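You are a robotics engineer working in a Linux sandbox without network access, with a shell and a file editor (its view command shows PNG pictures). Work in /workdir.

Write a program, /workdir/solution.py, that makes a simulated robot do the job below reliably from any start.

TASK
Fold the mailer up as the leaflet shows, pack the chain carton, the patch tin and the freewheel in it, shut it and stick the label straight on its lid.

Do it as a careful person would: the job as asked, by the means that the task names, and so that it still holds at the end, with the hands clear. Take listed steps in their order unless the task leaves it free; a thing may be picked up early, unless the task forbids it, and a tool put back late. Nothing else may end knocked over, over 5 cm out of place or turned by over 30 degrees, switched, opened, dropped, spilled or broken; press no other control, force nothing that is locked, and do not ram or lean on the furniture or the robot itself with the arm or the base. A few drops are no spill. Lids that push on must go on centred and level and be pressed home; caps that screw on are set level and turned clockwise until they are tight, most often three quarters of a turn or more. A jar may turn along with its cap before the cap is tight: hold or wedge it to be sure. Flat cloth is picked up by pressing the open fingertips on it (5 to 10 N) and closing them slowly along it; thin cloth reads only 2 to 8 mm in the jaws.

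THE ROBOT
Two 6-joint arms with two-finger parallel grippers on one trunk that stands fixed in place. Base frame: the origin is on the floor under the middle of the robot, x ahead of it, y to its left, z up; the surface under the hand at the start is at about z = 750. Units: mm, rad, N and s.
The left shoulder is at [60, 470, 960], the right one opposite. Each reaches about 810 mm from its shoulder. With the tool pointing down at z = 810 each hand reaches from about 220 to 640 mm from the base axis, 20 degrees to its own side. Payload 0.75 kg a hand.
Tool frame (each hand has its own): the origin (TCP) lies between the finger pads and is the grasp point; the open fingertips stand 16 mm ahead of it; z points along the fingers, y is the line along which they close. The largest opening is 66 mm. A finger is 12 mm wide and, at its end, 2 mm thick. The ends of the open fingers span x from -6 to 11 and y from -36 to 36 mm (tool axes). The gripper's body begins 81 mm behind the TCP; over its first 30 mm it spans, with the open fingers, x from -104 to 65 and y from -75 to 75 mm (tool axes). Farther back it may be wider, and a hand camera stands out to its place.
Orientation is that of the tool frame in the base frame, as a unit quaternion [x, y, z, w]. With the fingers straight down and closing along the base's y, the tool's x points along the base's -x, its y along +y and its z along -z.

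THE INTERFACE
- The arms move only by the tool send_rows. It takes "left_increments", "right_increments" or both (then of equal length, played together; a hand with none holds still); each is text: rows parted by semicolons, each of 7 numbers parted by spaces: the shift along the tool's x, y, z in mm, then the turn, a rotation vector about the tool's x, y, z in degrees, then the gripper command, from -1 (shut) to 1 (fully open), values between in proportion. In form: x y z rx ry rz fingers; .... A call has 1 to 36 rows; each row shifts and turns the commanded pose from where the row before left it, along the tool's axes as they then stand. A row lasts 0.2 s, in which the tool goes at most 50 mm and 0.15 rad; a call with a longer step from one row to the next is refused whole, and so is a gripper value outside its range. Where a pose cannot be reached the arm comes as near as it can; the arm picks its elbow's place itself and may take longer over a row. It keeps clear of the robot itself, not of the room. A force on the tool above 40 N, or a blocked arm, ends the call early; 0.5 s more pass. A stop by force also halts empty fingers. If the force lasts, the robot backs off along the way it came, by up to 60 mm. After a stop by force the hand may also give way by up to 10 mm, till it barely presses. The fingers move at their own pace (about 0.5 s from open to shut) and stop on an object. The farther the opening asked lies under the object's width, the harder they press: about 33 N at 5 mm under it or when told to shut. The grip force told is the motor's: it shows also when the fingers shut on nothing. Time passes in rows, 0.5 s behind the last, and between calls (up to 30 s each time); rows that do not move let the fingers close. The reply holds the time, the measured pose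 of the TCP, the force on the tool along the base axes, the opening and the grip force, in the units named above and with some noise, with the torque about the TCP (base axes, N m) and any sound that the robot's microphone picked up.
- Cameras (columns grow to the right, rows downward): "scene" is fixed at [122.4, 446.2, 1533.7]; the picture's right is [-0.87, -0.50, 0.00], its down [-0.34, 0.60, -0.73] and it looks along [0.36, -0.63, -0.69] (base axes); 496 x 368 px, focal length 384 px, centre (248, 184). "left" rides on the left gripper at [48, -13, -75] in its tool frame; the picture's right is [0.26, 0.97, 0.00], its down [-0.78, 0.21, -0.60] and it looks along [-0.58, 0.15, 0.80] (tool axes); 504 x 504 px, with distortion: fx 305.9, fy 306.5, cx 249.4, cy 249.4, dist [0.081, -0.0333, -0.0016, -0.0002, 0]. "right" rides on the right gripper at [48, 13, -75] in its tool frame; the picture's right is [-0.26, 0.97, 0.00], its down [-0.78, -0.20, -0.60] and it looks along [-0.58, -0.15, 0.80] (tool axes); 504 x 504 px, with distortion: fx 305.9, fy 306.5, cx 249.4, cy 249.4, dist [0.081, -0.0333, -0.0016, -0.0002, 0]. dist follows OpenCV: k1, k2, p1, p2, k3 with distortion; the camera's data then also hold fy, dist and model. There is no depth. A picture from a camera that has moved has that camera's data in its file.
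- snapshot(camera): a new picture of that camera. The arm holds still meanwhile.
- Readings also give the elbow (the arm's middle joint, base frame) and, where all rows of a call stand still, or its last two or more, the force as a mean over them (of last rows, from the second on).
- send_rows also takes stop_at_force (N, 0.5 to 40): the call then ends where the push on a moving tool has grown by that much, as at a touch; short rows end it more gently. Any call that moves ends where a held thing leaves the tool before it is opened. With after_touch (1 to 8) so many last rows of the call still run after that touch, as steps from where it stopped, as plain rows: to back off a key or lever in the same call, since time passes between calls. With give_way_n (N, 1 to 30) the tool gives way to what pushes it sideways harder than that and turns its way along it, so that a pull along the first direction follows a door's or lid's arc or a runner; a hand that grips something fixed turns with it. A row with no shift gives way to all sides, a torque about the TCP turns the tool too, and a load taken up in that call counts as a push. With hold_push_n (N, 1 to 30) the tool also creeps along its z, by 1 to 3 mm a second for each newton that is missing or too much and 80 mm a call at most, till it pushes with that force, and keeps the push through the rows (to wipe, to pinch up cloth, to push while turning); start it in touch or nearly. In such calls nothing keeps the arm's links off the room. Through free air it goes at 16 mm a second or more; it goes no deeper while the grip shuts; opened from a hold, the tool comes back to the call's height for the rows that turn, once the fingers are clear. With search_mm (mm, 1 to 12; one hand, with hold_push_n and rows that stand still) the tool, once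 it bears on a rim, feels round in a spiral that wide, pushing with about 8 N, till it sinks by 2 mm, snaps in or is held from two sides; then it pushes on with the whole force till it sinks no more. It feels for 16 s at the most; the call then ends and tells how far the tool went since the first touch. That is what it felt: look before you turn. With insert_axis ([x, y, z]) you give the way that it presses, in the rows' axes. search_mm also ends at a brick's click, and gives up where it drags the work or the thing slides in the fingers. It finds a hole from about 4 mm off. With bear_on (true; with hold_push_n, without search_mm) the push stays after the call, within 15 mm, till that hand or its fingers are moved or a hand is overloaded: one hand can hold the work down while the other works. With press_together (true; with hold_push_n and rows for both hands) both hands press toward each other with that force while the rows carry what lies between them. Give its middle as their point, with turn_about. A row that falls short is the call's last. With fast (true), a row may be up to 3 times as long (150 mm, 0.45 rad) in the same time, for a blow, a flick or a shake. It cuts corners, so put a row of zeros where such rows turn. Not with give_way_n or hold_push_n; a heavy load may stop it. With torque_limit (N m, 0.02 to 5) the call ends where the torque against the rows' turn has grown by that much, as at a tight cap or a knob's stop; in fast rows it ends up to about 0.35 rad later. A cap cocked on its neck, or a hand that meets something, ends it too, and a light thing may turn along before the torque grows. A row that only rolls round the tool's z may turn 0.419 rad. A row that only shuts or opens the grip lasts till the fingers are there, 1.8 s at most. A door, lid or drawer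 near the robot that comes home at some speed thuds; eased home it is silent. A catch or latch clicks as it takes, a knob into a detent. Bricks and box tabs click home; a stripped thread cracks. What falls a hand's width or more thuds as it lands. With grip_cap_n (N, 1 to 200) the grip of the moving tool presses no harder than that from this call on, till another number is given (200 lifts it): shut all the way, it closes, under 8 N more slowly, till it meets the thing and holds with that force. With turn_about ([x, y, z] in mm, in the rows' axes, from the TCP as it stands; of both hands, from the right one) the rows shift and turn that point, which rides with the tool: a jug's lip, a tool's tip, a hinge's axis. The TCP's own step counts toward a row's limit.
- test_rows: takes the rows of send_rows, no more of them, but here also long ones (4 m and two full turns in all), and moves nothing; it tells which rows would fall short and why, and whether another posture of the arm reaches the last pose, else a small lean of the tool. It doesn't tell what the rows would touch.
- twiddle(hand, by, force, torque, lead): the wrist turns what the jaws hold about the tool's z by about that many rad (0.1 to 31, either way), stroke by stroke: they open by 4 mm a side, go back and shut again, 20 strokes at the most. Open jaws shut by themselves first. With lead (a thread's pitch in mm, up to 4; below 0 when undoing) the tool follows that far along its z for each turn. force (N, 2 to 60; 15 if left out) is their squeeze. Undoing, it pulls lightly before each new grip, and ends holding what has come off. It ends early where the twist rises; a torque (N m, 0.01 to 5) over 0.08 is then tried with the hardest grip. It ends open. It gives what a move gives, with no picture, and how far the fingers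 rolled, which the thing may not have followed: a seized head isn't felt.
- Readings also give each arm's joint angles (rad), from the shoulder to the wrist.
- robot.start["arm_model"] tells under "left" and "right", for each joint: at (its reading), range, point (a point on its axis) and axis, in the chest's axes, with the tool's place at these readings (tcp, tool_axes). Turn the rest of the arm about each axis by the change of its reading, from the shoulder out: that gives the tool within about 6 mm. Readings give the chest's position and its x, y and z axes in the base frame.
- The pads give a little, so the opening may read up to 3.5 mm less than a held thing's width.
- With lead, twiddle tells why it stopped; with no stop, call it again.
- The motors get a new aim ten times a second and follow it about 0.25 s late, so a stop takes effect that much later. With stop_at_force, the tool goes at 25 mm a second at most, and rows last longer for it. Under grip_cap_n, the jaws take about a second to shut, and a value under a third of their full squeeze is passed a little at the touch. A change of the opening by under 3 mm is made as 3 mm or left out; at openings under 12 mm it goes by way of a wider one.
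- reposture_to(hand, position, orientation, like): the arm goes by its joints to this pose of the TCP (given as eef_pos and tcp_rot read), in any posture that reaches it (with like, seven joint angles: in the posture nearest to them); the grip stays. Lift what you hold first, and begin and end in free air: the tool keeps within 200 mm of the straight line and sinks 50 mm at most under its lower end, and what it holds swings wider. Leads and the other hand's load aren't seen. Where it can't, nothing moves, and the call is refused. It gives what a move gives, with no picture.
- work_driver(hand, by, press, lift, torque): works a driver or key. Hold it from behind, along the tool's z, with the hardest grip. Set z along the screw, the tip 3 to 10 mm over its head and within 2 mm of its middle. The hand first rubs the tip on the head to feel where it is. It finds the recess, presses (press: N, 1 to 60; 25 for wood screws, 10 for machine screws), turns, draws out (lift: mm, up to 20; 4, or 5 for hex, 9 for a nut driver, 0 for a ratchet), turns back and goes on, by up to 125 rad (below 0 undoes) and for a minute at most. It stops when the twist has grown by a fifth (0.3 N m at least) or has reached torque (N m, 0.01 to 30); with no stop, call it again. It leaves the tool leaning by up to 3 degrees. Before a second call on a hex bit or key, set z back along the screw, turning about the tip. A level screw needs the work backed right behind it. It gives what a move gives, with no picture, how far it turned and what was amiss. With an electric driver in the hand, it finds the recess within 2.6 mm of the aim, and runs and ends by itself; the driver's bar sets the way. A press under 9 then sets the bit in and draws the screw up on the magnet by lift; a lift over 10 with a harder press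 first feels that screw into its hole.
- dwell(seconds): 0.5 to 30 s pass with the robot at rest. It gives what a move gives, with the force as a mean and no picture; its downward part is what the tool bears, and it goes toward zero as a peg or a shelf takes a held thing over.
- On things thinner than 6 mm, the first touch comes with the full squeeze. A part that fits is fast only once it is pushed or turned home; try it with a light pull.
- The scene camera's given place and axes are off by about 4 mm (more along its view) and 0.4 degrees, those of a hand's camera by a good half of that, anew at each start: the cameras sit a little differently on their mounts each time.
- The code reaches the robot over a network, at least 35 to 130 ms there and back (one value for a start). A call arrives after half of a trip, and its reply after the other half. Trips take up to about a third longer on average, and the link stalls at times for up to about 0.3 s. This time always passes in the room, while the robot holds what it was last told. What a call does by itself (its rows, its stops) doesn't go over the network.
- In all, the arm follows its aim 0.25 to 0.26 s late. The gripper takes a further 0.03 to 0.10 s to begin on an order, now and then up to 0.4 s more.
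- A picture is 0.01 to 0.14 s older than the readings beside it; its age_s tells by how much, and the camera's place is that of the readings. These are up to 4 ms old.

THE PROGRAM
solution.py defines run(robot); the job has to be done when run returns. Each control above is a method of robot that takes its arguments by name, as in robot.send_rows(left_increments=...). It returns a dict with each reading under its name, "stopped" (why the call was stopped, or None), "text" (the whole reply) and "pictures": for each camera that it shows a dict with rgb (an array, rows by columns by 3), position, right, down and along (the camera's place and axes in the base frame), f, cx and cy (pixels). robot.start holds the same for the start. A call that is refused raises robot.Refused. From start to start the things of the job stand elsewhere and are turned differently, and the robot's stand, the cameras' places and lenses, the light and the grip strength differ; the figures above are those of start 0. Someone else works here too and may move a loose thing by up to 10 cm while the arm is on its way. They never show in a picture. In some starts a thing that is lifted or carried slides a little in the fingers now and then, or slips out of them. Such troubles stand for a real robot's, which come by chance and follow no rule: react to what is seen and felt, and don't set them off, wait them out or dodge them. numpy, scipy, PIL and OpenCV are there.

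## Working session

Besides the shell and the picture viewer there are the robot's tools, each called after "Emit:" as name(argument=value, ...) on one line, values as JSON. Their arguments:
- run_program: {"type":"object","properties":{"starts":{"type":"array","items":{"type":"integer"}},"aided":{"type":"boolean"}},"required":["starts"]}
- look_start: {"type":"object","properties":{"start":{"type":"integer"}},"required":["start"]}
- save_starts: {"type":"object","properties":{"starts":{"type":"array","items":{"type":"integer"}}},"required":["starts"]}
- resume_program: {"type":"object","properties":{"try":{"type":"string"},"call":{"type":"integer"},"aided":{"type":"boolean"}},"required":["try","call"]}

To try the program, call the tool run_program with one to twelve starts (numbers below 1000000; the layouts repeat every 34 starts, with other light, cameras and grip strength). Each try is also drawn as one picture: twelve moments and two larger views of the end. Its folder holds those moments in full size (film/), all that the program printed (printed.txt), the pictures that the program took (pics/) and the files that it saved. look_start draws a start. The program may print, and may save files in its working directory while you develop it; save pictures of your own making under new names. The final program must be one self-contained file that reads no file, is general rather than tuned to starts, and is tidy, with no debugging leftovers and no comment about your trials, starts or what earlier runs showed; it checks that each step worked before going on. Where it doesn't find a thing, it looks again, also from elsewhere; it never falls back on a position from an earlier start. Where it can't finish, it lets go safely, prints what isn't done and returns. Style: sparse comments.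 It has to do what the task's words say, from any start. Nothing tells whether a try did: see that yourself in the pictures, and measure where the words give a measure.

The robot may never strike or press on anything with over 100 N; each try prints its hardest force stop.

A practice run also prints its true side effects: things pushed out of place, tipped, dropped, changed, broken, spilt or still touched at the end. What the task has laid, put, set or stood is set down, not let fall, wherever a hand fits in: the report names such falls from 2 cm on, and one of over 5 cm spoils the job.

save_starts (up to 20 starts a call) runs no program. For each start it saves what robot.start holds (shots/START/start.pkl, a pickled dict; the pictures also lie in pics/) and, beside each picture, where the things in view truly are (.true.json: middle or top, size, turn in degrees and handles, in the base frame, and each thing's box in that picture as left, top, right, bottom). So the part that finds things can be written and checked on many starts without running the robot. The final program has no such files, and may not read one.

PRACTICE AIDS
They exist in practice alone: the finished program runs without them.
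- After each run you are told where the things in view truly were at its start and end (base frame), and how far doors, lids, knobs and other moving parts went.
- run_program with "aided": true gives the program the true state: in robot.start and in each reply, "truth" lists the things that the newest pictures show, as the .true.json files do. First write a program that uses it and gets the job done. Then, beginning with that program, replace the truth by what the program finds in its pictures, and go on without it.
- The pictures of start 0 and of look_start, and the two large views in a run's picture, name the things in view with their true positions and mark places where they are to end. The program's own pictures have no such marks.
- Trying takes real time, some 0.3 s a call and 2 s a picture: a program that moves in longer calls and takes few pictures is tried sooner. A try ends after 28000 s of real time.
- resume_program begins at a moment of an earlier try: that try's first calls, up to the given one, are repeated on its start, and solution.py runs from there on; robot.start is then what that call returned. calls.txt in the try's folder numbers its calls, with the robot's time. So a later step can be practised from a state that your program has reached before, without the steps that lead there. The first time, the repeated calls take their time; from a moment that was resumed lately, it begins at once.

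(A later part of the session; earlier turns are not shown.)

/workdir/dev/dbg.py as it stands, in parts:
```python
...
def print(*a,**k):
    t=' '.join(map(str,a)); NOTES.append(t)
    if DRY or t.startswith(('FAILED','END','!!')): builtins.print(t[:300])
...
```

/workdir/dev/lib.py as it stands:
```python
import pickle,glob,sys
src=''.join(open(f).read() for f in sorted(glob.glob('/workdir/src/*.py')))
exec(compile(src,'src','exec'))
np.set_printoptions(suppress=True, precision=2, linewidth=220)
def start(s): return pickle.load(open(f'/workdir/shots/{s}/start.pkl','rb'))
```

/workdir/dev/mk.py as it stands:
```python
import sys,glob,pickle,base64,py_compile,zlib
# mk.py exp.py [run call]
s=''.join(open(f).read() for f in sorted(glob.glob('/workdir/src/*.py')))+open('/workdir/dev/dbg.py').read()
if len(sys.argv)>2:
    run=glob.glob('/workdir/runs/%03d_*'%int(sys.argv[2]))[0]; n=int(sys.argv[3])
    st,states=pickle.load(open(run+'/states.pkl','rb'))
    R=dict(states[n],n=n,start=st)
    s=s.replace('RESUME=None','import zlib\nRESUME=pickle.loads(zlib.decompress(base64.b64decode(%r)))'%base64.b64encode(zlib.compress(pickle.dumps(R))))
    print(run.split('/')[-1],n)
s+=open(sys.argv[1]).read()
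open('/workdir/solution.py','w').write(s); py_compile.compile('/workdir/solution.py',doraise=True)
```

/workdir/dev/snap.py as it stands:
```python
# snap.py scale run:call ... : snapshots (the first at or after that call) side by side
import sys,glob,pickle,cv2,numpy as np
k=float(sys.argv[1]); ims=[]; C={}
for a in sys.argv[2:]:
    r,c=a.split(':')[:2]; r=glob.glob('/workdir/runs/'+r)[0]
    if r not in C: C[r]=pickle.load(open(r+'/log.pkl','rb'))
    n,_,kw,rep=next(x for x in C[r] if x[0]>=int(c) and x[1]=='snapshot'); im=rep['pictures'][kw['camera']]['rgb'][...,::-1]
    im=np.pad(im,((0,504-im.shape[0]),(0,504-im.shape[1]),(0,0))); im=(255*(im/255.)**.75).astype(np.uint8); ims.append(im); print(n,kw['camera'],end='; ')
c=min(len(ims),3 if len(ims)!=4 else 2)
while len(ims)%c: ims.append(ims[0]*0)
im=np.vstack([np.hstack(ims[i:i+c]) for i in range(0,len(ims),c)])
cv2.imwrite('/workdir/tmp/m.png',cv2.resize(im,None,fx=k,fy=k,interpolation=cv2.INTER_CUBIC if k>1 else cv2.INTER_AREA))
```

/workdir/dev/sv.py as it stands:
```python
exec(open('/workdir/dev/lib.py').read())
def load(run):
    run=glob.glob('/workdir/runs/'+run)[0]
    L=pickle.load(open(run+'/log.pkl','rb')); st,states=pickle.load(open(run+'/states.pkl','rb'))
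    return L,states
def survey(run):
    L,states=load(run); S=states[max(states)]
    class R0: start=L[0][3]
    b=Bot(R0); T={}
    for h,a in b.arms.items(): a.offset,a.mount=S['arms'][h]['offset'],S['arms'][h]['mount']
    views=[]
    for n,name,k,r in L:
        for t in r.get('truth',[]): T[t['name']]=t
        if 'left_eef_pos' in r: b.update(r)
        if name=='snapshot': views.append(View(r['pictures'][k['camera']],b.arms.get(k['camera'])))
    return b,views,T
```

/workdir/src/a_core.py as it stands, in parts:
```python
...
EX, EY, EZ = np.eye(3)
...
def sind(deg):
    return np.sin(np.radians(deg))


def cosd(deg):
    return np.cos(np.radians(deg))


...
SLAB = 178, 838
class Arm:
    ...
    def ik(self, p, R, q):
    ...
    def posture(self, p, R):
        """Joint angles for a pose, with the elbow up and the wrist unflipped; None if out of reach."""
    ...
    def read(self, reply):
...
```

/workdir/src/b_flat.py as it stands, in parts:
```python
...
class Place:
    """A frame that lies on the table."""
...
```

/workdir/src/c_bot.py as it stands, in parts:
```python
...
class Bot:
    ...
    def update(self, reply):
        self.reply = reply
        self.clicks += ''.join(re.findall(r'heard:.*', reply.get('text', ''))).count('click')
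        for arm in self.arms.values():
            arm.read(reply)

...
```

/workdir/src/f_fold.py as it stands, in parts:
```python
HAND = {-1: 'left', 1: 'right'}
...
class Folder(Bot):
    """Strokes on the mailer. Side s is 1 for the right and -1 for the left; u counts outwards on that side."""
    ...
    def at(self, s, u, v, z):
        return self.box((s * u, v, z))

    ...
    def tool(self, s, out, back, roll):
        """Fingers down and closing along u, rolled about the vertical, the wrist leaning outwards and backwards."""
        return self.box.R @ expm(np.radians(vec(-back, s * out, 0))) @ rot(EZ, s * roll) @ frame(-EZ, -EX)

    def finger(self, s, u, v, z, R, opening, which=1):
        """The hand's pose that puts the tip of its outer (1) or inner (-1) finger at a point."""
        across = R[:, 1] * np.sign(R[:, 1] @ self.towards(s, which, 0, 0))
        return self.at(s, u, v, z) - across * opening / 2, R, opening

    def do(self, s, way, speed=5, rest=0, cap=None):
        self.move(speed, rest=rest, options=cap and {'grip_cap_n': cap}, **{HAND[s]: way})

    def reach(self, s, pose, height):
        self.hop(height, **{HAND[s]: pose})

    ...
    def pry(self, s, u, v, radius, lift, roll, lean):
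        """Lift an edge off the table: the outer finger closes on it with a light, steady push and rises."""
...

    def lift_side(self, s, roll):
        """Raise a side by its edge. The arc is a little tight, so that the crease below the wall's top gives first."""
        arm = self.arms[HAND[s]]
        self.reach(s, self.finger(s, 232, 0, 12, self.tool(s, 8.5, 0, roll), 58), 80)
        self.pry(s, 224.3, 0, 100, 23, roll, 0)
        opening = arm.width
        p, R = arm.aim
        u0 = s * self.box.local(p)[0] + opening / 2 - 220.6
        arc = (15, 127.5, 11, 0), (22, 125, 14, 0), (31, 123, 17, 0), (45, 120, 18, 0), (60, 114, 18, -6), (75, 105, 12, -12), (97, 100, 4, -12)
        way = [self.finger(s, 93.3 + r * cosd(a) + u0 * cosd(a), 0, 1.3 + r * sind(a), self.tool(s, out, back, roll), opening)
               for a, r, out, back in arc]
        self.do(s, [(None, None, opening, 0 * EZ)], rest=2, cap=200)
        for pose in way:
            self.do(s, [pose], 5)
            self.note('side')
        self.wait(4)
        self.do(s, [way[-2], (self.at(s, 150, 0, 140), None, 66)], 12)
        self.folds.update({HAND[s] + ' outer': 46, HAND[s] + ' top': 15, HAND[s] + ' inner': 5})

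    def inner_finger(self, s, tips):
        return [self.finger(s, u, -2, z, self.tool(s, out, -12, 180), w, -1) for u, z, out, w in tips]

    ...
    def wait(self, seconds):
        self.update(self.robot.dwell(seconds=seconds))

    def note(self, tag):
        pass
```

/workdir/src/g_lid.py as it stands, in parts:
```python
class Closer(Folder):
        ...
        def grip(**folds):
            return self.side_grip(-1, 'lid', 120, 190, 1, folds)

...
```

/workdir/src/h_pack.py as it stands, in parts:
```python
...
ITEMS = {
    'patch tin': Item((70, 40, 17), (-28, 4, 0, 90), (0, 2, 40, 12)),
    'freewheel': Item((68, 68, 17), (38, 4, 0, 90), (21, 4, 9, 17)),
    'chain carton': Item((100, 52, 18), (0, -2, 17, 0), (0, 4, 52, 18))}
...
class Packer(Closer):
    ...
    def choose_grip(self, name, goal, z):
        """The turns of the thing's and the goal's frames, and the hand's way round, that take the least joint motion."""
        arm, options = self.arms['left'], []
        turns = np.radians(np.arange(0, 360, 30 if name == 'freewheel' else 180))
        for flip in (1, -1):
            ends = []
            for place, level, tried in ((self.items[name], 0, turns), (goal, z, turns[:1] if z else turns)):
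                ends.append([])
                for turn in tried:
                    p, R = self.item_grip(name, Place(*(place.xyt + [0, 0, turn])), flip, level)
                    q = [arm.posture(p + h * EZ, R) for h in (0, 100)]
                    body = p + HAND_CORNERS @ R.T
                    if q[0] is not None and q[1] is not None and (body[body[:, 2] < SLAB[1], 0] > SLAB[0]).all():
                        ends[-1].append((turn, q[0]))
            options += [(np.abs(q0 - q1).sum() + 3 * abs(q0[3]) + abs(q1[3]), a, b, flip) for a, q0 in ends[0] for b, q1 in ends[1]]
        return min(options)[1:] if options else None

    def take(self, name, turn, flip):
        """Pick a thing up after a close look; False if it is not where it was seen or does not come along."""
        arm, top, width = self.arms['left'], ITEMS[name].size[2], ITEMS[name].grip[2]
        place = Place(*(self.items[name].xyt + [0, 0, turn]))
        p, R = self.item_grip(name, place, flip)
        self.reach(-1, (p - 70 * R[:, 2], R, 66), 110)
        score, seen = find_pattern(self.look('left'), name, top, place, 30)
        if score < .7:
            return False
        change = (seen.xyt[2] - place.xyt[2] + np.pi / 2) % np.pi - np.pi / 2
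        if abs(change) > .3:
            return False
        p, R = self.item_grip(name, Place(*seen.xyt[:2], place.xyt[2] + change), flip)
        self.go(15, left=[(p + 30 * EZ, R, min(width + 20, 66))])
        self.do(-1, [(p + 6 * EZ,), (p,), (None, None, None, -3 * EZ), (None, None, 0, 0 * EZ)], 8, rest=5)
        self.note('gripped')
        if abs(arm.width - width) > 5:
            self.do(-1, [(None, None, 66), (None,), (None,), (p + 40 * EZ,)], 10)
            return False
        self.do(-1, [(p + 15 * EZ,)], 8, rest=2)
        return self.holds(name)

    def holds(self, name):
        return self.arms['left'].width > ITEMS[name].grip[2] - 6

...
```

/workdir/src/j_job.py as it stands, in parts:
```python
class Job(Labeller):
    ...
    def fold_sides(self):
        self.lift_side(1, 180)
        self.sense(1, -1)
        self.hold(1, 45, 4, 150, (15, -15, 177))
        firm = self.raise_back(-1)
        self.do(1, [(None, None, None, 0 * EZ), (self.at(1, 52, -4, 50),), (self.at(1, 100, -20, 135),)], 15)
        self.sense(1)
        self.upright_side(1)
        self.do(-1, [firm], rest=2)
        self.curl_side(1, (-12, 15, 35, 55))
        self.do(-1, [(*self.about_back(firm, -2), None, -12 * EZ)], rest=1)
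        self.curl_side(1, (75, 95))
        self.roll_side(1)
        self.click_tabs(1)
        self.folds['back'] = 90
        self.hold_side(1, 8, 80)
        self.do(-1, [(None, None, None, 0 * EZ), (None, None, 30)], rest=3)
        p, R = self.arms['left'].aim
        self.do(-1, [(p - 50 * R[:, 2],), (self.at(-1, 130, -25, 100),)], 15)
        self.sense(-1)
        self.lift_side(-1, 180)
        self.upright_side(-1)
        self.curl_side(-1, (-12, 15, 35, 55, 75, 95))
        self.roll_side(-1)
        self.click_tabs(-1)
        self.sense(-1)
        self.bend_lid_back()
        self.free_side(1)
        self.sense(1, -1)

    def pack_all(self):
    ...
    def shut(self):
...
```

View /workdir/tmp/m.png

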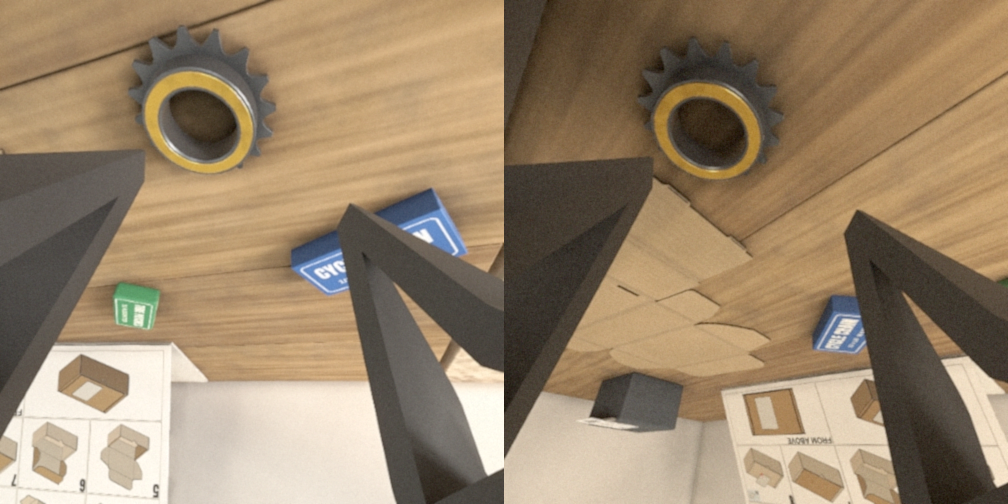

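```bash
cd /workdir; python - <<'E'
exec(open('dev/sv.py').read())
np.set_printoptions(suppress=True,precision=2,linewidth=200)
L,S=load('087_start31')
for n,name,k,r in L:
    if n in (78,89,90,91):
        print(n,name,r.get('stopped'),np.round(r['left_eef_pos']),r['left_gripper_width'],r['left_grasp_force'],r['left_joint angles'],[l for l in r['text'].split('\n') if not l.startswith(('left','right','chest','clock'))])
        print(Rot.from_quat(r['left_tcp_rot']).as_matrix().T.ravel())
T={}
for n,name,k,r in L:
    for t in r.get('truth',[]):
        if t['name']=='freewheel': T[n]=t['centre'],t['tilt']
print({n:T[n] for n in list(T)[-30::5]})
E
```

```text
78 send_rows None [266. 146. 770.] 16.9 23.2 [0.998, 0.386, 0.0, 2.197, 0.038, 0.265, -0.216] []
[-0.36  0.89 -0.29  0.92  0.39  0.04  0.15 -0.25 -0.96]
89 send_rows None [261. 146. 801.] 29.5 0.0 [1.014, 0.288, 0.0, 2.203, 0.007, 0.363, -0.164] []
[-0.37  0.89 -0.28  0.92  0.39  0.04  0.15 -0.24 -0.96]
90 send_rows None [261. 146. 774.] 29.5 0.0 [1.014, 0.367, 0.0, 2.211, 0.007, 0.269, -0.161] []
[-0.37  0.88 -0.29  0.92  0.4   0.04  0.15 -0.25 -0.96]
91 send_rows None [262. 147. 812.] 65.9 0.1 [1.012, 0.251, 0.0, 2.203, 0.005, 0.391, -0.154] []
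[-0.38  0.88 -0.29  0.91  0.4   0.04  0.15 -0.25 -0.96]
{117: ([236.0, 138.0, 758.0], 0), 122: ([236.0, 138.0, 758.0], 0), 127: ([234.0, 138.0, 758.0], 0), 132: ([234.0, 138.0, 758.0], 0), 137: ([234.0, 138.0, 758.0], 0), 142: ([232.0, 139.0, 758.0], 0)}
```

```bash
cd /workdir; python - <<'E'
import re
s=open('dev/mk.py').read()
s=s.replace("run=glob.glob('/workdir/runs/%03d_*'%int(sys.argv[2]))[0]","run=glob.glob('/workdir/runs/'+(sys.argv[2] if '_' in sys.argv[2] else '%03d_*'%int(sys.argv[2])))[0]")
open('dev/mk.py','w').write(s)
s=open('src/f_fold.py').read()
s=s.replace("self.pry(s, 224.3, 0, 100, 23, roll, 0)","self.pry(s, 224.3, 0, 100, 23, roll, 8)")
s=s.replace("arc = (15, 127.5, 11, 0), (22, 125, 14, 0), (31, 123, 17, 0), (45, 120, 18, 0), (60, 114, 18, -6), (75, 105, 12, -12), (97, 100, 4, -12)",
"arc = (13, 126.5, 24, 0), (18, 124, 32, 0), (31, 120, 34, 0), (45, 116, 30, 0), (60, 112, 20, -6), (75, 105, 12, -12), (97, 100, 4, -12)")
open('src/f_fold.py','w').write(s)
s=open('src/h_pack.py').read()
s=s.replace("(-28, 4, 0, 90), (0, 2, 40, 12)","(-32, 4, 0, 90), (0, 2, 40, 12)").replace("(38, 4, 0, 90), (21, 4, 9, 17)","(40, 4, 0, 90), (25, 2, 17, 17)")
s=s.replace("if abs(arm.width - width) > 5:","if not self.holds(name) or arm.width > width + 5:")
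s=s.replace("return self.arms['left'].width > ITEMS[name].grip[2] - 6","return self.arms['left'].width > ITEMS[name].grip[2] - 11")
s=s.replace("(body[body[:, 2] < SLAB[1], 0] > SLAB[0]).all()","(body[body[:, 2] < SLAB[1] + 15, 0] > SLAB[0] + 12).all()")
open('src/h_pack.py','w').write(s)
E
cat > dev/e49.py <<'E'
QUIET=()
@guarded
def run(b,robot,V):
    b.fold_sides()
    b.pack_all()
    b.shut()
E
cat dev/dry.py | head -50; cat dev/e47.py; python dev/mk.py dev/e49.py 087_start26 231
```

```text
# kinematic dry run of solution.py: reach, slab, table and hand-hand clearance
import sys,io,contextlib,traceback
g={}; exec(open('/workdir/dev/geo.py').read(),g)
s={'__name__':'sol'}; exec(compile(open('/workdir/solution.py').read(),'/workdir/solution.py','exec'),s); np=s['np']
seen={}
def play(self,paths,options=None):
    where=[f.lineno for f in traceback.extract_stack() if f.filename.endswith('solution.py') and f.name not in ('move','go','swing','hop','do','reach')][-1]
    stack=[f.name for f in traceback.extract_stack()]; where=(where,[f.lineno for f in traceback.extract_stack() if f.name=='run'][-1])
    for i in range(max(map(len,paths.values()))):
        for h,p in paths.items():
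            a=self.arms[h]; q,a.opening,a.push=p[min(i,len(p)-1)]; a.goal=a.q=q.copy(); a.width=max(a.opening,2.6)
        o=g['clear'](getattr(self,'box',None) or g['Place'](2000,0,0),self.folds,**{h:(*a.pose,a.opening) for h,a in self.arms.items()})
        for k,d in o.items():
            if (k[1]=='table' or k[1] in g['PANELS']) and ((k[0][2]=='f' and (k[1]=='table' or 'reach' not in stack or k[0][0] not in [h[0] for h in paths] or i<9)) or d>(1 if k[0][2]=='f' else 6)): continue
            if ':' in k[1] and d>12: continue
            seen.setdefault(where,{})[k]=min(d,seen.get(where,{}).get(k,99))
    return None
s['Bot'].play=play; s['DRY']=s['Place'](float(sys.argv[2]),float(sys.argv[3]),np.radians(float(sys.argv[4]) if len(sys.argv)>4 else -90)) if len(sys.argv)>3 else True; s['Log'].save=lambda self:None
S=g['start'](int(sys.argv[1]) if len(sys.argv)>1 else 19)
import json,glob
for f in glob.glob('/workdir/shots/%d/pics/*scene.true.json'%(int(sys.argv[1]) if len(sys.argv)>1 else 19)):
    t=json.load(open(f)); TR=t if isinstance(t,list) else [v for v in t.values() if isinstance(v,list)][0]
if not s['RESUME']: S['truth']=TR
class Fake:
    start=dict(S); Refused=Exception
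    def __getattr__(self,n): return lambda **k: dict(S)
if s['RESUME']: Fake.start={'pictures':{}}; s['RESUME']['start']['pictures']=S['pictures']
s['Bot'].update=lambda self,r:None
buf=io.StringIO()
try:
  with contextlib.redirect_stdout(buf): s['run'](Fake())
except Exception as e: print('EXC',repr(e),traceback.extract_tb(e.__traceback__)[-1][1:3])
for l in buf.getvalue().split('\n'):
    if 'FAILED' in l or 'DRY' in l: print(l)
L=open('/workdir/solution.py').read().split('\n')
done=set()
for w,o in seen.items():
  key=g['fmt'](dict(sorted(o.items(),key=lambda x:x[1])[:3]))
  if key not in done: done.add(key); print('DRY',L[w[1]-1].strip()[:28],'|',L[w[0]-1].strip()[:34],'->',g['fmt'](dict(sorted(o.items(),key=lambda x:x[1])[:3])))
@guarded
def run(b,robot,V):
    b.box=DRY; b.arms['left'].goal=vec(*PARK); b.arms['right'].goal=vec(*PARK)
    b.fold_ends()
    b.fold_sides()
    b.shut()
087_start26 231
```

Emit:
resume_program(try="087_start26", call=231, aided=true)

```text
start 26: the program ran to its end; ended at 661 s after 5 calls; force stops 0; side effects: spares box is still touched; spares box right inner is still touched; picture: runs/088_start26/film.png
truly, at the start (base frame, mm): mailer middle [243.0, -110.0, 751.0], turned -75.0 degrees; chain carton middle [473.0, 103.0, 759.0], turned -89.0 degrees; mailer inside top [247.0, -109.0, 753.0], turned -75.0 degrees; patch tin middle [556.0, 261.0, 758.0], turned 48.0 degrees; freewheel middle [275.0, 197.0, 758.0], turned -154.0 degrees; label middle [509.0, -356.0, 825.0], turned -112.0 degrees; mailer left back ear middle [298.0, 23.0, 751.0], turned to 0.0 degrees (shut 90.0, open 0.0); mailer left lid wing middle [386.0, 36.0, 751.0], turned to 0.0 degrees (shut 90.0, open 0.0); mailer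 right back ear middle [356.0, -199.0, 751.0], turned to 0.0 degrees (shut 90.0, open 0.0); mailer right outer wall middle [275.0, -231.0, 751.0], turned to -0.0 degrees (shut 90.0, open 0.0); mailer left inner wall middle [194.0, 78.0, 751.0], turned to 0.0 degrees (shut 90.0, open 0.0); mailer back wall middle [328.0, -88.0, 751.0], turned to -0.0 degrees (shut 90.0, open 0.0); mailer left wall top middle [203.0, 45.0, 751.0], turned to 0.0 degrees (shut 90.0, open 0.0); mailer right wall top middle [283.0, -265.0, 751.0], turned to 0.0 degrees (shut 90.0, open 0.0); mailer left outer wall middle [211.0, 11.0, 751.0], turned to -0.0 degrees (shut 90.0, open 0.0); mailer right inner wall middle [292.0, -298.0, 751.0], turned to 0.0 degrees (shut 90.0, open 0.0)
truly, at the end (base frame, mm): mailer middle [356.0, -27.0, 751.0], turned -90.0 degrees; chain carton middle [354.0, 290.0, 759.0], turned -180.0 degrees; mailer inside top [360.0, -27.0, 753.0], turned -90.0 degrees; patch tin middle [556.0, 261.0, 758.0], turned 48.0 degrees; freewheel middle [468.0, 278.0, 758.0], turned -176.0 degrees; label middle [509.0, -356.0, 825.0], turned -112.0 degrees; mailer right inner wall middle [357.0, -219.0, 763.0], turned to 9.7 degrees (shut 90.0, open 0.0); mailer left outer wall middle [355.0, 98.0, 752.0], turned to 0.7 degrees (shut 90.0, open 0.0); mailer right wall top middle [357.0, -187.0, 752.0], turned to 9.8 degrees (shut 90.0, open 0.0); mailer left back ear middle [442.0, 58.0, 776.0], turned to 101.9 degrees (shut 90.0, open 0.0); mailer left front ear middle [322.0, 61.0, 783.0], turned to 93.2 degrees (shut 90.0, open 0.0); mailer left wall top middle [355.0, 133.0, 752.0], turned to -0.1 degrees (shut 90.0, open 0.0); mailer right outer wall middle [357.0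, -152.0, 752.0], turned to 0.0 degrees (shut 90.0, open 0.0); mailer back wall middle [444.0, -26.0, 751.0], turned to 0.0 degrees (shut 90.0, open 0.0); mailer right front ear middle [323.0, -117.0, 783.0], turned to 90.4 degrees (shut 90.0, open 0.0); mailer left inner wall middle [354.0, 167.0, 753.0], turned to 0.1 degrees (shut 90.0, open 0.0)
truly, parts that move: mailer left back ear turns from 90 (shut) to 0 (open) degrees: 0 at the start, -0.1 to 172 on the way, 101.9 at the end; mailer left lid wing turns from 90 (shut) to 0 (open) degrees: 0 at the start, 0 to 0.5 on the way, 0.5 at the end; mailer right back ear turns from 90 (shut) to 0 (open) degrees: 0 at the start, -0.2 to 172 on the way, 101.7 at the end; mailer right outer wall turns from 90 (shut) to 0 (open) degrees: -0 at the start, -0 to 1.4 on the way, 0 at the end; mailer left inner wall turns from 90 (shut) to 0 (open) degrees: 0 at the start, 0 to 0.1 on the way, 0.1 at the end; mailer back wall turns from 90 (shut) to 0 (open) degrees: -0 at the start, -0 to 0.1 on the way, 0 at the end; mailer left wall top turns from 90 (shut) to 0 (open) degrees: 0 at the start, -0.1 to 0 on the way, -0.1 at the end; mailer right wall top turns from 90 (shut) to 0 (open) degrees: 0 at the start, 0 to 9.8 on the way, 9.8 at the end
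FAILED 236 the right hand cannot reach [ 365. -216.  790.] [ 0.5  0.3  2.1  0.6  0.6 -3.1] ['fold_sides', 'lift_side', 'do']
END 236 661.2 [356 -27 751 y-90 t0] LBE102 LFE93 RFE90 RIW10 RWT10
```

```bash
cd /workdir; cat dev/lib.py; cat > tmp/t5.py <<'E'
exec(open('/workdir/dev/lib.py').read())
import pickle
np.set_printoptions(suppress=True,precision=2,linewidth=200)
class R0: start=pickle.load(open('shots/19/start.pkl','rb'))
b=Folder(R0); print(b.arms['right'].limits.T)
for s in (1,-1):
  for x0 in (332,380):
    b.box=Place(x0,-25,-np.pi/2)
    for roll,back in ((180,0),(165,0),(165,-10),(180,-12),(0,0)):
        arm=b.arms[HAND[s]]; p,R,_=b.finger(s,232,0,12,b.tool(s,8.5,back,roll),58); q=arm.posture(p,R); o=[]
        for a,r,out in (0,131,8.5),(13,126.5,24),(18,124,32),(31,120,34),(45,116,30),(60,112,20):
            p,R,_=b.finger(s,93.3+r*cosd(a),0,1.3+r*sind(a),b.tool(s,out,back,roll),52); q,m=arm.ik(p,R,q); o.append('%.2f/%.2f/%.2f'%(q[2],q[4],q[5]))
        print(s,x0,roll,back,*o)
E
python tmp/t5.py
```

```text
import pickle,glob,sys
src=''.join(open(f).read() for f in sorted(glob.glob('/workdir/src/*.py')))
exec(compile(src,'src','exec'))
np.set_printoptions(suppress=True, precision=2, linewidth=220)
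def start(s): return pickle.load(open(f'/workdir/shots/{s}/start.pkl','rb'))
[[-3.05 -1.82  0.03 -3.05 -1.83 -3.05]
 [ 3.05  1.22  3.11  3.05  2.2   3.05]]
1 332 180 0 2.13/0.53/-2.66 2.24/0.52/-3.25 2.29/0.57/-3.55 2.26/0.61/-3.47 2.17/0.62/-3.15 1.99/0.72/-2.66
1 332 165 0 2.11/0.54/-2.40 2.22/0.53/-2.98 2.26/0.58/-3.28 2.24/0.62/-3.20 2.15/0.63/-2.89 1.97/0.73/-2.41
1 332 165 -10 2.23/0.33/-2.12 2.34/0.29/-3.15 2.39/0.38/-3.60 2.36/0.41/-3.45 2.27/0.40/-2.95 2.08/0.53/-2.25
1 332 180 -12 2.27/0.28/-2.24 2.38/0.23/-3.52 2.43/0.34/-4.01 2.40/0.36/-3.83 2.31/0.34/-3.24 2.12/0.47/-2.44
1 332 0 0 2.10/0.55/0.47 2.21/0.54/-0.10 2.26/0.59/-0.40 2.23/0.63/-0.32 2.14/0.64/-0.01 1.97/0.74/0.46
1 380 180 0 1.98/0.62/-2.71 2.08/0.60/-3.22 2.12/0.64/-3.48 2.10/0.68/-3.42 2.01/0.70/-3.15 1.84/0.80/-2.72
1 380 165 0 1.95/0.63/-2.46 2.05/0.62/-2.95 2.09/0.66/-3.21 2.07/0.70/-3.15 1.99/0.71/-2.88 1.82/0.81/-2.47
1 380 165 -10 2.08/0.40/-2.26 2.19/0.37/-3.08 2.23/0.45/-3.46 2.20/0.48/-3.36 2.12/0.48/-2.96 1.94/0.59/-2.36
1 380 180 -12 2.12/0.34/-2.43 2.23/0.31/-3.41 2.27/0.40/-3.84 2.25/0.43/-3.71 2.16/0.42/-3.25 1.99/0.53/-2.57
1 380 0 0 1.94/0.64/0.42 2.04/0.62/-0.07 2.08/0.66/-0.32 2.06/0.70/-0.27 1.98/0.72/-0.00 1.81/0.82/0.41
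-1 332 180 0 2.00/0.58/-2.52 2.13/0.51/-3.07 2.19/0.53/-3.40 2.16/0.56/-3.33 2.05/0.60/-2.99 1.85/0.75/-2.53
-1 332 165 0 1.98/0.60/-2.26 2.11/0.52/-2.80 2.16/0.54/-3.13 2.14/0.57/-3.06 2.03/0.61/-2.73 1.82/0.76/-2.28
-1 332 165 -10 2.09/0.40/-1.97 2.22/0.27/-2.84 2.28/0.32/-3.41 2.25/0.35/-3.26 2.14/0.37/-2.71 1.93/0.56/-2.09
-1 332 180 -12 2.12/0.36/-2.10 2.26/0.21/-3.13 2.32/0.27/-3.83 2.29/0.29/-3.64 2.18/0.31/-2.96 1.97/0.52/-2.28
-1 332 0 0 1.97/0.60/0.61 2.10/0.52/0.07 2.16/0.54/-0.25 2.13/0.58/-0.18 2.02/0.62/0.15 1.82/0.76/0.59
-1 380 180 0 1.84/0.67/-2.58 1.97/0.59/-3.06 2.03/0.61/-3.34 2.00/0.64/-3.28 1.90/0.68/-3.00 1.69/0.83/-2.60
-1 380 165 0 1.82/0.68/-2.33 1.95/0.61/-2.79 2.00/0.62/-3.07 1.97/0.66/-3.01 1.87/0.70/-2.74 1.67/0.84/-2.34
-1 380 165 -10 1.95/0.47/-2.11 2.08/0.36/-2.83 2.13/0.39/-3.28 2.10/0.43/-3.18 2.00/0.46/-2.75 1.79/0.63/-2.21
-1 380 180 -12 1.99/0.42/-2.28 2.12/0.30/-3.12 2.17/0.34/-3.65 2.15/0.37/-3.53 2.04/0.39/-3.02 1.84/0.57/-2.41
-1 380 0 0 1.81/0.69/0.55 1.94/0.61/0.09 1.99/0.63/-0.18 1.96/0.66/-0.13 1.86/0.70/0.14 1.66/0.84/0.54
```

```bash
cd /workdir; python dev/mk.py dev/e47.py; python dev/dry.py 19 360 -25 | grep -i -E "fail|exc|side"; echo; sed -i 's/self.lift_side(1, 180)/self.lift_side(1, 0)/; s/self.lift_side(-1, 180)/self.lift_side(-1, 0)/' src/j_job.py;  python dev/mk.py dev/e47.py; python dev/dry.py 19 360 -25; python dev/dry.py 19 335 -25 | grep -i -E "fail|exc|side"
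```

```text
FAILED 6 the right hand cannot reach [ 360. -216.  780.] [ 0.5  0.4  2.1  0.8  0.5 -3.1] ['fold_sides', 'lift_side', 'do']

DRY b.fold_ends() | self.reach(s, (p + 12 * EZ, self.t -> l:cam|r:rail 8 l:rail|r:cam 10
DRY b.fold_ends() | self.reach(s, (tip(start) + self.t -> l:f-|front -1
DRY b.fold_sides() | self.do(s, [(p,), (None, None, Non -> r:rail|right inner 4
DRY b.fold_sides() | self.do(s, [(*self.about_back(grip -> r:rail|right inner 4 l:rail|r:rail 11
DRY b.fold_sides() | self.do(s, [pose], 5) -> l:d405|flap -1
DRY b.shut() | self.do(s, [(*self.side_grip(s, 'l -> l:rail|left wing -1
DRY b.shut() | self.do(1, [self.on_lid(**x) for x -> l:rail|r:rail 9
DRY b.fold_sides() | self.do(s, [(p,), (None, None, Non -> r:rail|right inner 4
DRY b.fold_sides() | self.do(s, [(*self.about_back(grip -> r:rail|right inner 4 l:rail|r:rail 11
DRY b.fold_sides() | self.do(s, [pose], 5) -> l:d405|flap -1
DRY b.shut() | self.do(s, [(*self.side_grip(s, 'l -> l:rail|left wing -1
```

```bash
cd /workdir; sed -i 's/(60, 112, 20, -6), (75, 105, 12, -12), (97, 100, 4, -12)/(60, 112, 24, -8), (75, 105, 18, -16), (97, 100, 14, -20)/' src/f_fold.py; python dev/mk.py dev/e47.py; for x in 335 360 385; do python dev/dry.py 19 $x -25 | grep -i -E "fail|exc|pose\]|way\["; done; python dev/mk.py dev/e49.py 087_start26 231
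```

```text
FAILED 0 the left hand cannot reach [467. -25. 761.] [0.7 1.2 0.6 0.6 1.2 2.5] ['fold_ends', 'fold_back_ear', 'hold']
087_start26 231
```

Emit:
resume_program(try="087_start26", call=231, aided=true)

```text
start 26: the program ran to its end; ended at 856 s after 65 calls; force stops 0; side effects: spares box left back ear is still touched; picture: runs/089_start26/film.png
truly, at the start (base frame, mm): mailer middle [243.0, -110.0, 751.0], turned -75.0 degrees; chain carton middle [473.0, 103.0, 759.0], turned -89.0 degrees; mailer inside top [247.0, -109.0, 753.0], turned -75.0 degrees; patch tin middle [556.0, 261.0, 758.0], turned 48.0 degrees; freewheel middle [275.0, 197.0, 758.0], turned -154.0 degrees; label middle [509.0, -356.0, 825.0], turned -112.0 degrees; mailer left back ear middle [298.0, 23.0, 751.0], turned to 0.0 degrees (shut 90.0, open 0.0); mailer left lid wing middle [386.0, 36.0, 751.0], turned to 0.0 degrees (shut 90.0, open 0.0); mailer right back ear middle [356.0, -199.0, 751.0], turned to 0.0 degrees (shut 90.0, open 0.0); mailer right outer wall middle [275.0, -231.0, 751.0], turned to -0.0 degrees (shut 90.0, open 0.0); mailer left inner wall middle [194.0, 78.0, 751.0], turned to 0.0 degrees (shut 90.0, open 0.0); mailer back wall middle [328.0, -88.0, 751.0], turned to -0.0 degrees (shut 90.0, open 0.0); mailer left wall top middle [203.0, 45.0, 751.0], turned to 0.0 degrees (shut 90.0, open 0.0); mailer right wall top middle [283.0, -265.0, 751.0], turned to 0.0 degrees (shut 90.0, open 0.0); mailer left outer wall middle [211.0, 11.0, 751.0], turned to -0.0 degrees (shut 90.0, open 0.0); mailer right inner wall middle [292.0, -298.0, 751.0], turned to 0.0 degrees (shut 90.0, open 0.0)
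truly, at the end (base frame, mm): mailer middle [348.0, -21.0, 754.0], turned -94.0 degrees; chain carton middle [354.0, 290.0, 759.0], turned -180.0 degrees; mailer inside top [352.0, -21.0, 755.0], turned -94.0 degrees; patch tin middle [556.0, 261.0, 758.0], turned 48.0 degrees; freewheel middle [468.0, 278.0, 758.0], turned -176.0 degrees; label middle [509.0, -356.0, 825.0], turned -112.0 degrees; mailer left back ear middle [386.0, 66.0, 785.0], turned to 93.8 degrees (shut 90.0, open 0.0); mailer left front ear middle [320.0, 71.0, 784.0], turned to 92.3 degrees (shut 90.0, open 0.0); mailer left outer wall middle [356.0, 104.0, 753.0], turned to 0.7 degrees (shut 90.0, open 0.0); mailer right lid wing middle [401.0, -128.0, 875.0], turned to 0.6 degrees (shut 90.0, open 0.0); mailer right back ear middle [374.0, -115.0, 787.0], turned to 82.9 degrees (shut 90.0, open 0.0); mailer right front ear middle [307.0, -111.0, 786.0], turned to 82.5 degrees (shut 90.0, open 0.0); mailer left wall top middle [359.0, 139.0, 753.0], turned to -0.1 degrees (shut 90.0, open 0.0); mailer right outer wall middle [340.0, -145.0, 755.0], turned to 0.3 degrees (shut 90.0, open 0.0); mailer left lid wing middle [415.0, 82.0, 872.0], turned to 0.4 degrees (shut 90.0, open 0.0); mailer back wall middle [405.0, -24.0, 787.0], turned to 87.1 degrees (shut 90.0, open 0.0)
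truly, parts that move: mailer left back ear turns from 90 (shut) to 0 (open) degrees: 0 at the start, 0 to 101.9 on the way, 93.8 at the end; mailer left lid wing turns from 90 (shut) to 0 (open) degrees: 0 at the start, 0 to 0.5 on the way, 0.4 at the end; mailer right back ear turns from 90 (shut) to 0 (open) degrees: 0 at the start, 0 to 101.7 on the way, 82.9 at the end; mailer right outer wall turns from 90 (shut) to 0 (open) degrees: -0 at the start, -0 to 3.4 on the way, 0.3 at the end; mailer left inner wall turns from 90 (shut) to 0 (open) degrees: 0 at the start, 0 to 0.1 on the way, 0.1 at the end; mailer back wall turns from 90 (shut) to 0 (open) degrees: -0 at the start, -0 to 87.1 on the way, 87.1 at the end; mailer left wall top turns from 90 (shut) to 0 (open) degrees: 0 at the start, -0.1 to 0 on the way, -0.1 at the end; mailer right wall top turns from 90 (shut) to 0 (open) degrees: 0 at the start, 0 to 15.8 on the way, 4.3 at the end
FAILED 296 the tabs do not click ['fold_sides', 'click_tabs']
END 296 856.4 [348 -21 754 y-94 t1] BW87 LBE94 LFE92 RBE83 RFE82
```

```bash
cd /workdir; cat > dev/nt.sh <<'E'
# nt.sh run from to [pattern]: notes, shortened
awk -v a=$2 -v b=$3 '$1+0>=a && $1+0<=b' /workdir/runs/$1*/notes.txt | sed -E 's/  +/ /g; s/\[ /[/g; s/\. / /g' | grep -E "${4:-.}" | cut -c1-190
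E
sh dev/nt.sh 089 231 244 | sed -E 's/(FW|[LR][BF]E)[0-9]+ ?//g'; python dev/snap.py 1 089_*:245
```

```text
234 closed r [201 0.2 3.8] e[5.4 0.2 0.5] F[13 -7 5] w48 [356 -27 751 y-89 t0] 
235 pried r [198 0.1 29 ] e[4.2 0.1 -2.2] F[3 6 -4] w48 [356 -27 751 y-89 t0] RIW10 RWT10 
237 side r [198.4 0.2 35.9] e[6.4 0.2 -3.7] F[2 5 -4] w48 [356 -27 751 y-89 t0] RIW10 RWT10 
238 side r [193.4 0.5 49.8] e[5.1 0.5 -2.7] F[2 6 -4] w48 [356 -27 751 y-89 t0] RIW19 RWT16 
239 side r [175.3 -0.6 76.5] e[1.5 -0.6 -0.1] F[1 0 -7] w47 [356 -27 751 y-89 t0] RIW4 RWT4 
240 side r [153.7 0.1 94.4] e[1.1 0.1 -1.1] F[0 0 -6] w47 [356 -27 751 y-89 t0] RIW4 RWT4 
241 side r [126.4 -2.4 106.6] e[0.5 -1.7 -1.5] F[1 -1 -5] w47 [356 -27 751 y-89 t0] RWT4 
242 side r [97.9 -0.8 109.3] e[1.2 0.2 -0.8] F[6 -6 1] w47 [356 -27 751 y-89 t0] 
243 side r [60.5 -0.6 107.1] e[2.5 0.4 0.8] F[8 -5 1] w47 [356 -27 751 y-89 t0] 
247 right; 
```

```bash
cd /workdir; python - <<'E'
s=open('src/f_fold.py').read()
a=s.index("    def lift_side"); b=s.index("    def inner_finger")
s=s[:a]+'''    def lift_side(self, s):
        """Kink a side so that its edge stays off the table, then get a finger under it and swing it up."""
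        def tip(angle, r, out, back=0):
            return self.finger(s, 93.3 + r * cosd(angle), 0, r * sind(angle), self.tool(s, out, back, 0), 50)

        self.reach(s, tip(5, 139, 8.5), 80)
        self.pry(s, 224.3, 0, 66, 38, 0, 0)
        self.wait(2)
        self.do(s, [(None, None, 58, 0 * EZ), tip(8, 140, 20), tip(1, 138, 30)], 6, cap=200)
        self.note('side')
        way = [tip(*x) for x in ((1, 122, 32), (10, 121, 34), (25, 120, 34), (45, 118, 30), (60, 114, 24, -8), (75, 107, 18, -16), (97, 100, 14, -20))]
        for pose in way:
            self.do(s, [pose], 5)
            self.note('side')
        self.wait(4)
        self.do(s, [way[-2], (self.at(s, 150, -20, 140), None, 66)], 12)
        self.folds.update({HAND[s] + ' outer': 46, HAND[s] + ' top': 15, HAND[s] + ' inner': 5})

'''+s[b:]
open('src/f_fold.py','w').write(s)
s=open('src/j_job.py').read()
s=s.replace("lift_side(1, 0)","lift_side(1)").replace("lift_side(-1, 0)","lift_side(-1)")
open('src/j_job.py','w').write(s)
E
python dev/mk.py dev/e47.py; for x in 335 365; do python dev/dry.py 19 $x -25 | grep -i -E "fail|exc|pose\]|way\[|tip"; done; python dev/mk.py dev/e49.py 087_start26 231
```

```text
DRY b.fold_ends() | self.reach(s, (tip(start) + self.t -> l:f-|front -1
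DRY b.fold_ends() | self.do(s, [(tip(a), None, None, s -> l:rail|slab -19 l:f-|r:f- 11
DRY b.fold_ends() | self.reach(s, (tip(start) + self.t -> l:f-|front -1
DRY b.fold_ends() | self.do(s, [(tip(a), None, None, 0 -> l:cam|r:rail 10
087_start26 231
```

Emit:
resume_program(try="087_start26", call=231, aided=true)

```text
start 26: the program ran to its end; ended at 893 s after 82 calls; force stops 1, the hardest at 40 N; side effects: spares box right side is still touched; spares box right inner is still touched; spares box left side is still touched; spares box left inner is still touched; picture: runs/090_start26/film.png
truly, at the start (base frame, mm): mailer middle [243.0, -110.0, 751.0], turned -75.0 degrees; chain carton middle [473.0, 103.0, 759.0], turned -89.0 degrees; mailer inside top [247.0, -109.0, 753.0], turned -75.0 degrees; patch tin middle [556.0, 261.0, 758.0], turned 48.0 degrees; freewheel middle [275.0, 197.0, 758.0], turned -154.0 degrees; label middle [509.0, -356.0, 825.0], turned -112.0 degrees; mailer left back ear middle [298.0, 23.0, 751.0], turned to 0.0 degrees (shut 90.0, open 0.0); mailer left lid wing middle [386.0, 36.0, 751.0], turned to 0.0 degrees (shut 90.0, open 0.0); mailer right back ear middle [356.0, -199.0, 751.0], turned to 0.0 degrees (shut 90.0, open 0.0); mailer right outer wall middle [275.0, -231.0, 751.0], turned to -0.0 degrees (shut 90.0, open 0.0); mailer left inner wall middle [194.0, 78.0, 751.0], turned to 0.0 degrees (shut 90.0, open 0.0); mailer back wall middle [328.0, -88.0, 751.0], turned to -0.0 degrees (shut 90.0, open 0.0); mailer left wall top middle [203.0, 45.0, 751.0], turned to 0.0 degrees (shut 90.0, open 0.0); mailer right wall top middle [283.0, -265.0, 751.0], turned to 0.0 degrees (shut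 90.0, open 0.0); mailer left outer wall middle [211.0, 11.0, 751.0], turned to -0.0 degrees (shut 90.0, open 0.0); mailer right inner wall middle [292.0, -298.0, 751.0], turned to 0.0 degrees (shut 90.0, open 0.0)
truly, at the end (base frame, mm): mailer middle [360.0, -30.0, 751.0], turned -90.0 degrees; chain carton middle [354.0, 290.0, 759.0], turned -180.0 degrees; mailer inside top [364.0, -30.0, 753.0], turned -90.0 degrees; patch tin middle [556.0, 261.0, 758.0], turned 48.0 degrees; freewheel middle [468.0, 278.0, 758.0], turned -176.0 degrees; label middle [509.0, -356.0, 825.0], turned -112.0 degrees; mailer left inner wall middle [361.0, 44.0, 814.0], turned to 77.7 degrees (shut 90.0, open 0.0); mailer right front ear middle [329.0, -120.0, 781.0], turned to 89.8 degrees (shut 90.0, open 0.0); mailer left wall top middle [361.0, 76.0, 816.0], turned to 35.5 degrees (shut 90.0, open 0.0); mailer right wall top middle [360.0, -119.0, 815.0], turned to 85.9 degrees (shut 90.0, open 0.0); mailer right inner wall middle [360.0, -117.0, 784.0], turned to 94.5 degrees (shut 90.0, open 0.0); mailer right outer wall middle [360.0, -123.0, 783.0], turned to 90.3 degrees (shut 90.0, open 0.0); mailer left outer wall middle [361.0, 70.0, 782.0], turned to 77.1 degrees (shut 90.0, open 0.0); mailer left front ear middle [330.0, 59.0, 781.0], turned to 93.4 degrees (shut 90.0, open 0.0); mailer right back ear middle [390.0, -120.0, 781.0], turned to 89.8 degrees (shut 90.0, open 0.0); mailer left back ear middle [396.0, 45.0, 781.0], turned to 126.4 degrees (shut 90.0, open 0.0)
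truly, parts that move: mailer left back ear turns from 90 (shut) to 0 (open) degrees: 0 at the start, 0 to 149.6 on the way, 126.4 at the end; mailer left lid wing turns from 90 (shut) to 0 (open) degrees: 0 at the start, 0 to 0.5 on the way, 0.4 at the end; mailer right back ear turns from 90 (shut) to 0 (open) degrees: 0 at the start, 0 to 101.7 on the way, 89.8 at the end; mailer right outer wall turns from 90 (shut) to 0 (open) degrees: -0 at the start, -0 to 90.5 on the way, 90.3 at the end; mailer left inner wall turns from 90 (shut) to 0 (open) degrees: 0 at the start, 0 to 87.2 on the way, 77.7 at the end; mailer back wall turns from 90 (shut) to 0 (open) degrees: -0 at the start, -0 to 88.3 on the way, 88.3 at the end; mailer left wall top turns from 90 (shut) to 0 (open) degrees: 0 at the start, -0.1 to 94 on the way, 35.5 at the end; mailer right wall top turns from 90 (shut) to 0 (open) degrees: 0 at the start, -1.2 to 98 on the way, 85.9 at the end
FAILED 313 stopped in row 4 (left hand): the force on the tool passed its limit at 40 N (the readings are from after the stop); the commanded pose is now the measured one ['fold_sides', 'roll_side', 'roll_side']
END 313 893.2 [360 -30 751 y-90 t0] LBE140 LFE94 LIW87 LOW77 LWT26 RBE90 RFE90 RIW94 ROW90 RWT86
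```

```bash
cd /workdir; sh dev/nt.sh 090 231 320 'side|pried|curl|upright|squee|low|push|==|stop|eased' | sed -E 's/(FW|[LR]FE)[0-9]+ ?//g; s/ t[0-9]\]/]/'
```

```text
235 pried r [189.1 0.3 41.9] e[5.5 0.3 -0.4] F[10 -3 -3] w48 [356 -27 751 y-90] LBE102 RIW22 RWT15 
237 side r [210.2 -1.6 16.1] e[0.5 -1.6 1.2] F[-1 2 4] w52 [356 -27 751 y-90] LBE102 RIW7 
238 side r [195.7 -0.4 15.6] e[1.6 -0.4 0.2] F[4 -7 4] w49 [356 -27 751 y-90] LBE102 RIW9 
239 side r [193.3 -2.2 33.2] e[1.5 -2.2 -1.8] F[-3 6 -8] w49 [356 -27 751 y-90] LBE102 RIW11 ROW6 RWT3 
240 side r [184.3 -1.5 61.8] e[3 -1.5 -2.8] F[1 -1 -8] w49 [356 -27 751 y-90] LBE102 RIW16 ROW15 RWT7 
241 side r [157.6 0.3 94.3] e[2.5 0.3 -1.7] F[2 -2 -6] w49 [356 -27 751 y-90] LBE102 RIW19 ROW31 RWT10 
242 side r [130.9 -0 107.4] e[3.5 0.7 -1.4] F[1 0 -5] w49 [356 -27 751 y-90] LBE102 RIW18 ROW48 RWT10 
243 side r [99.5 -1 111.2] e[2.3 0.1 0.2] F[8 -6 1] w49 [356 -27 751 y-90] LBE102 RIW17 ROW66 RWT8 
244 side r [60.3 0.3 106.3] e[3.5 1.4 1.1] F[8 -5 2] w49 [356 -27 751 y-90] LBE102 RIW15 ROW90 RWT6 
250 == t693 [357 -28 752 y-90] RBE102 RIW10 ROW48 
264 stop l [-92.2 24.4 32.2] e[-0.9 3.6 1.7] F[9 8 19] w2 [357 -26 751 y-89] BW84 LBE87 RBE102 ROW48 
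265 eased l [-92.6 26 34.2] e[-0.5 -1.2 -0.6] F[-2 -2 -1] w2 [357 -26 751 y-89] BW80 LBE86 RBE102 ROW47 
269 == t758 [358 -26 753 y-89] BW79 LBE87 RIW9 
271 upright r [133.7 1.6 85.8] e[2.2 3 0.7] F[7 -5 3] w56 [354 -23 753 y-91] LBE90 RBE102 RIW15 ROW79 RWT6 
273 curl r [105.8 0.4 74.2] e[-1 1.8 6 ] F[11 -6 13] w56 [351 -20 751 y-92] LBE91 RBE102 RIW26 RLW-7 ROW90 RWT22 
275 curl r [103.5 0.1 58.9] e[-0.3 1.5 1.8] F[-1 -1 10] w56 [351 -20 751 y-92] LBE91 RBE102 RIW21 ROW87 RWT89 
277 curl r [87.1 2.7 41.4] e[-2.7 4.4 4.2] F[4 -3 4] w54 [351 -20 752 y-92] LBE91 RBE94 RIW39 ROW89 RWT98 
279 squeezed r [85.3 -0.8 23.2] e[-1.7 3.2 4.2] F[-7 4 -4] w16 [350 -23 752 y-92] LBE90 RBE90 RIW98 ROW89 RWT74 
280 low r [88.1 -0.3 20.1] e[0.1 3.7 6.1] F[-1 -3 15] w8 [353 -23 752 y-91] LBE89 RBE90 RIW105 ROW90 RWT75 
281 low r [89.5 -0.7 11.3] e[1.5 3.3 1.3] F[0 0 7] w8 [353 -25 752 y-90] LBE88 RBE90 RIW100 ROW90 RWT80 heard: click, click
282 push r [89.7 -0.4 11.4] e[1.7 3.6 1.4] F[-6 5 32] w8 [353 -25 752 y-90] LBE88 RBE90 RIW99 ROW90 RWT81 
284 push r [90 -1.6 67.2] e[2 2.4 -0.8] F[-11 11 29] w0 [356 -23 752 y-90] LBE88 RBE90 RIW94 ROW90 RWT85 
292 == t827 [356 -26 751 y-89] BW88 RBE90 RIW95 ROW90 RWT86 
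296 pried l [-181.6 2.7 46.4] e[2 2.7 4.1] F[-6 -1 -4] w37 [357 -28 751 y-90] LBE87 LIW16 LOW3 LWT28 RBE90 RIW95 ROW90 RWT86 
298 side l [-210.4 -1 15 ] e[-0.8 -1 0 ] F[2 2 3] w50 [357 -28 751 y-90] LIW5 LWT16 RBE90 RIW95 ROW90 RWT86 
299 side l [-194.4 1.1 17.3] e[-0.3 1.1 1.9] F[-4 -3 4] w50 [357 -28 751 y-90] LIW5 LWT16 RBE90 RIW95 ROW90 RWT86 
300 side l [-192 1.3 35.2] e[-0.3 1.3 0.2] F[4 6 -6] w50 [357 -28 751 y-89] LIW5 LOW2 LWT16 RBE90 RIW95 ROW90 RWT86 
301 side l [-181.9 2 63.8] e[-0.6 2 -0.9] F[-2 -1 -5] w50 [357 -28 752 y-89] LIW9 LOW9 LWT23 RBE90 RIW95 ROW90 RWT86 
302 side l [-155.6 2.3 93.7] e[-0.5 2.3 -2.2] F[-1 -2 -6] w50 [357 -28 752 y-90] LIW12 LOW22 LWT31 RBE90 RIW95 ROW90 RWT86 
303 side l [-129.1 2.5 108.2] e[-1.7 3.2 -0.7] F[-2 -1 -4] w50 [357 -28 751 y-90] LIW15 LOW34 LWT36 RBE90 RIW95 ROW90 RWT86 
304 side l [-100.3 2.8 109.9] e[-3.1 3.9 -1.1] F[-9 -4 1] w50 [357 -28 751 y-90] LIW16 LWT45 RBE90 RIW95 ROW90 RWT86 
305 side l [-59.3 3.5 105 ] e[-2.5 4.5 -0.2] F[-9 -5 2] w50 [357 -28 751 y-90] LIW16 LWT59 RBE90 RIW95 ROW90 RWT86 
309 upright l [-133.6 0.8 87.3] e[-2.1 2.2 2.1] F[-8 -4 2] w56 [357 -27 751 y-89] LIW13 LOW53 LWT60 RBE90 RIW95 ROW90 RWT86 
310 curl l [-103.8 -2.1 61.1] e[-0.1 -0.7 4 ] F[-5 -6 15] w56 [357 -28 751 y-90] LBE101 LIW16 LOW62 LWT94 RBE90 RIW95 ROW90 RWT86 
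312 curl l [-82.6 5.4 59.7] e[7.2 7.1 22.5] F[-10 -5 20] w53 [359 -29 751 y-90] LBE150 LIW40 LOW72 LWT73 RBE90 RIW95 ROW90 RWT86 
```

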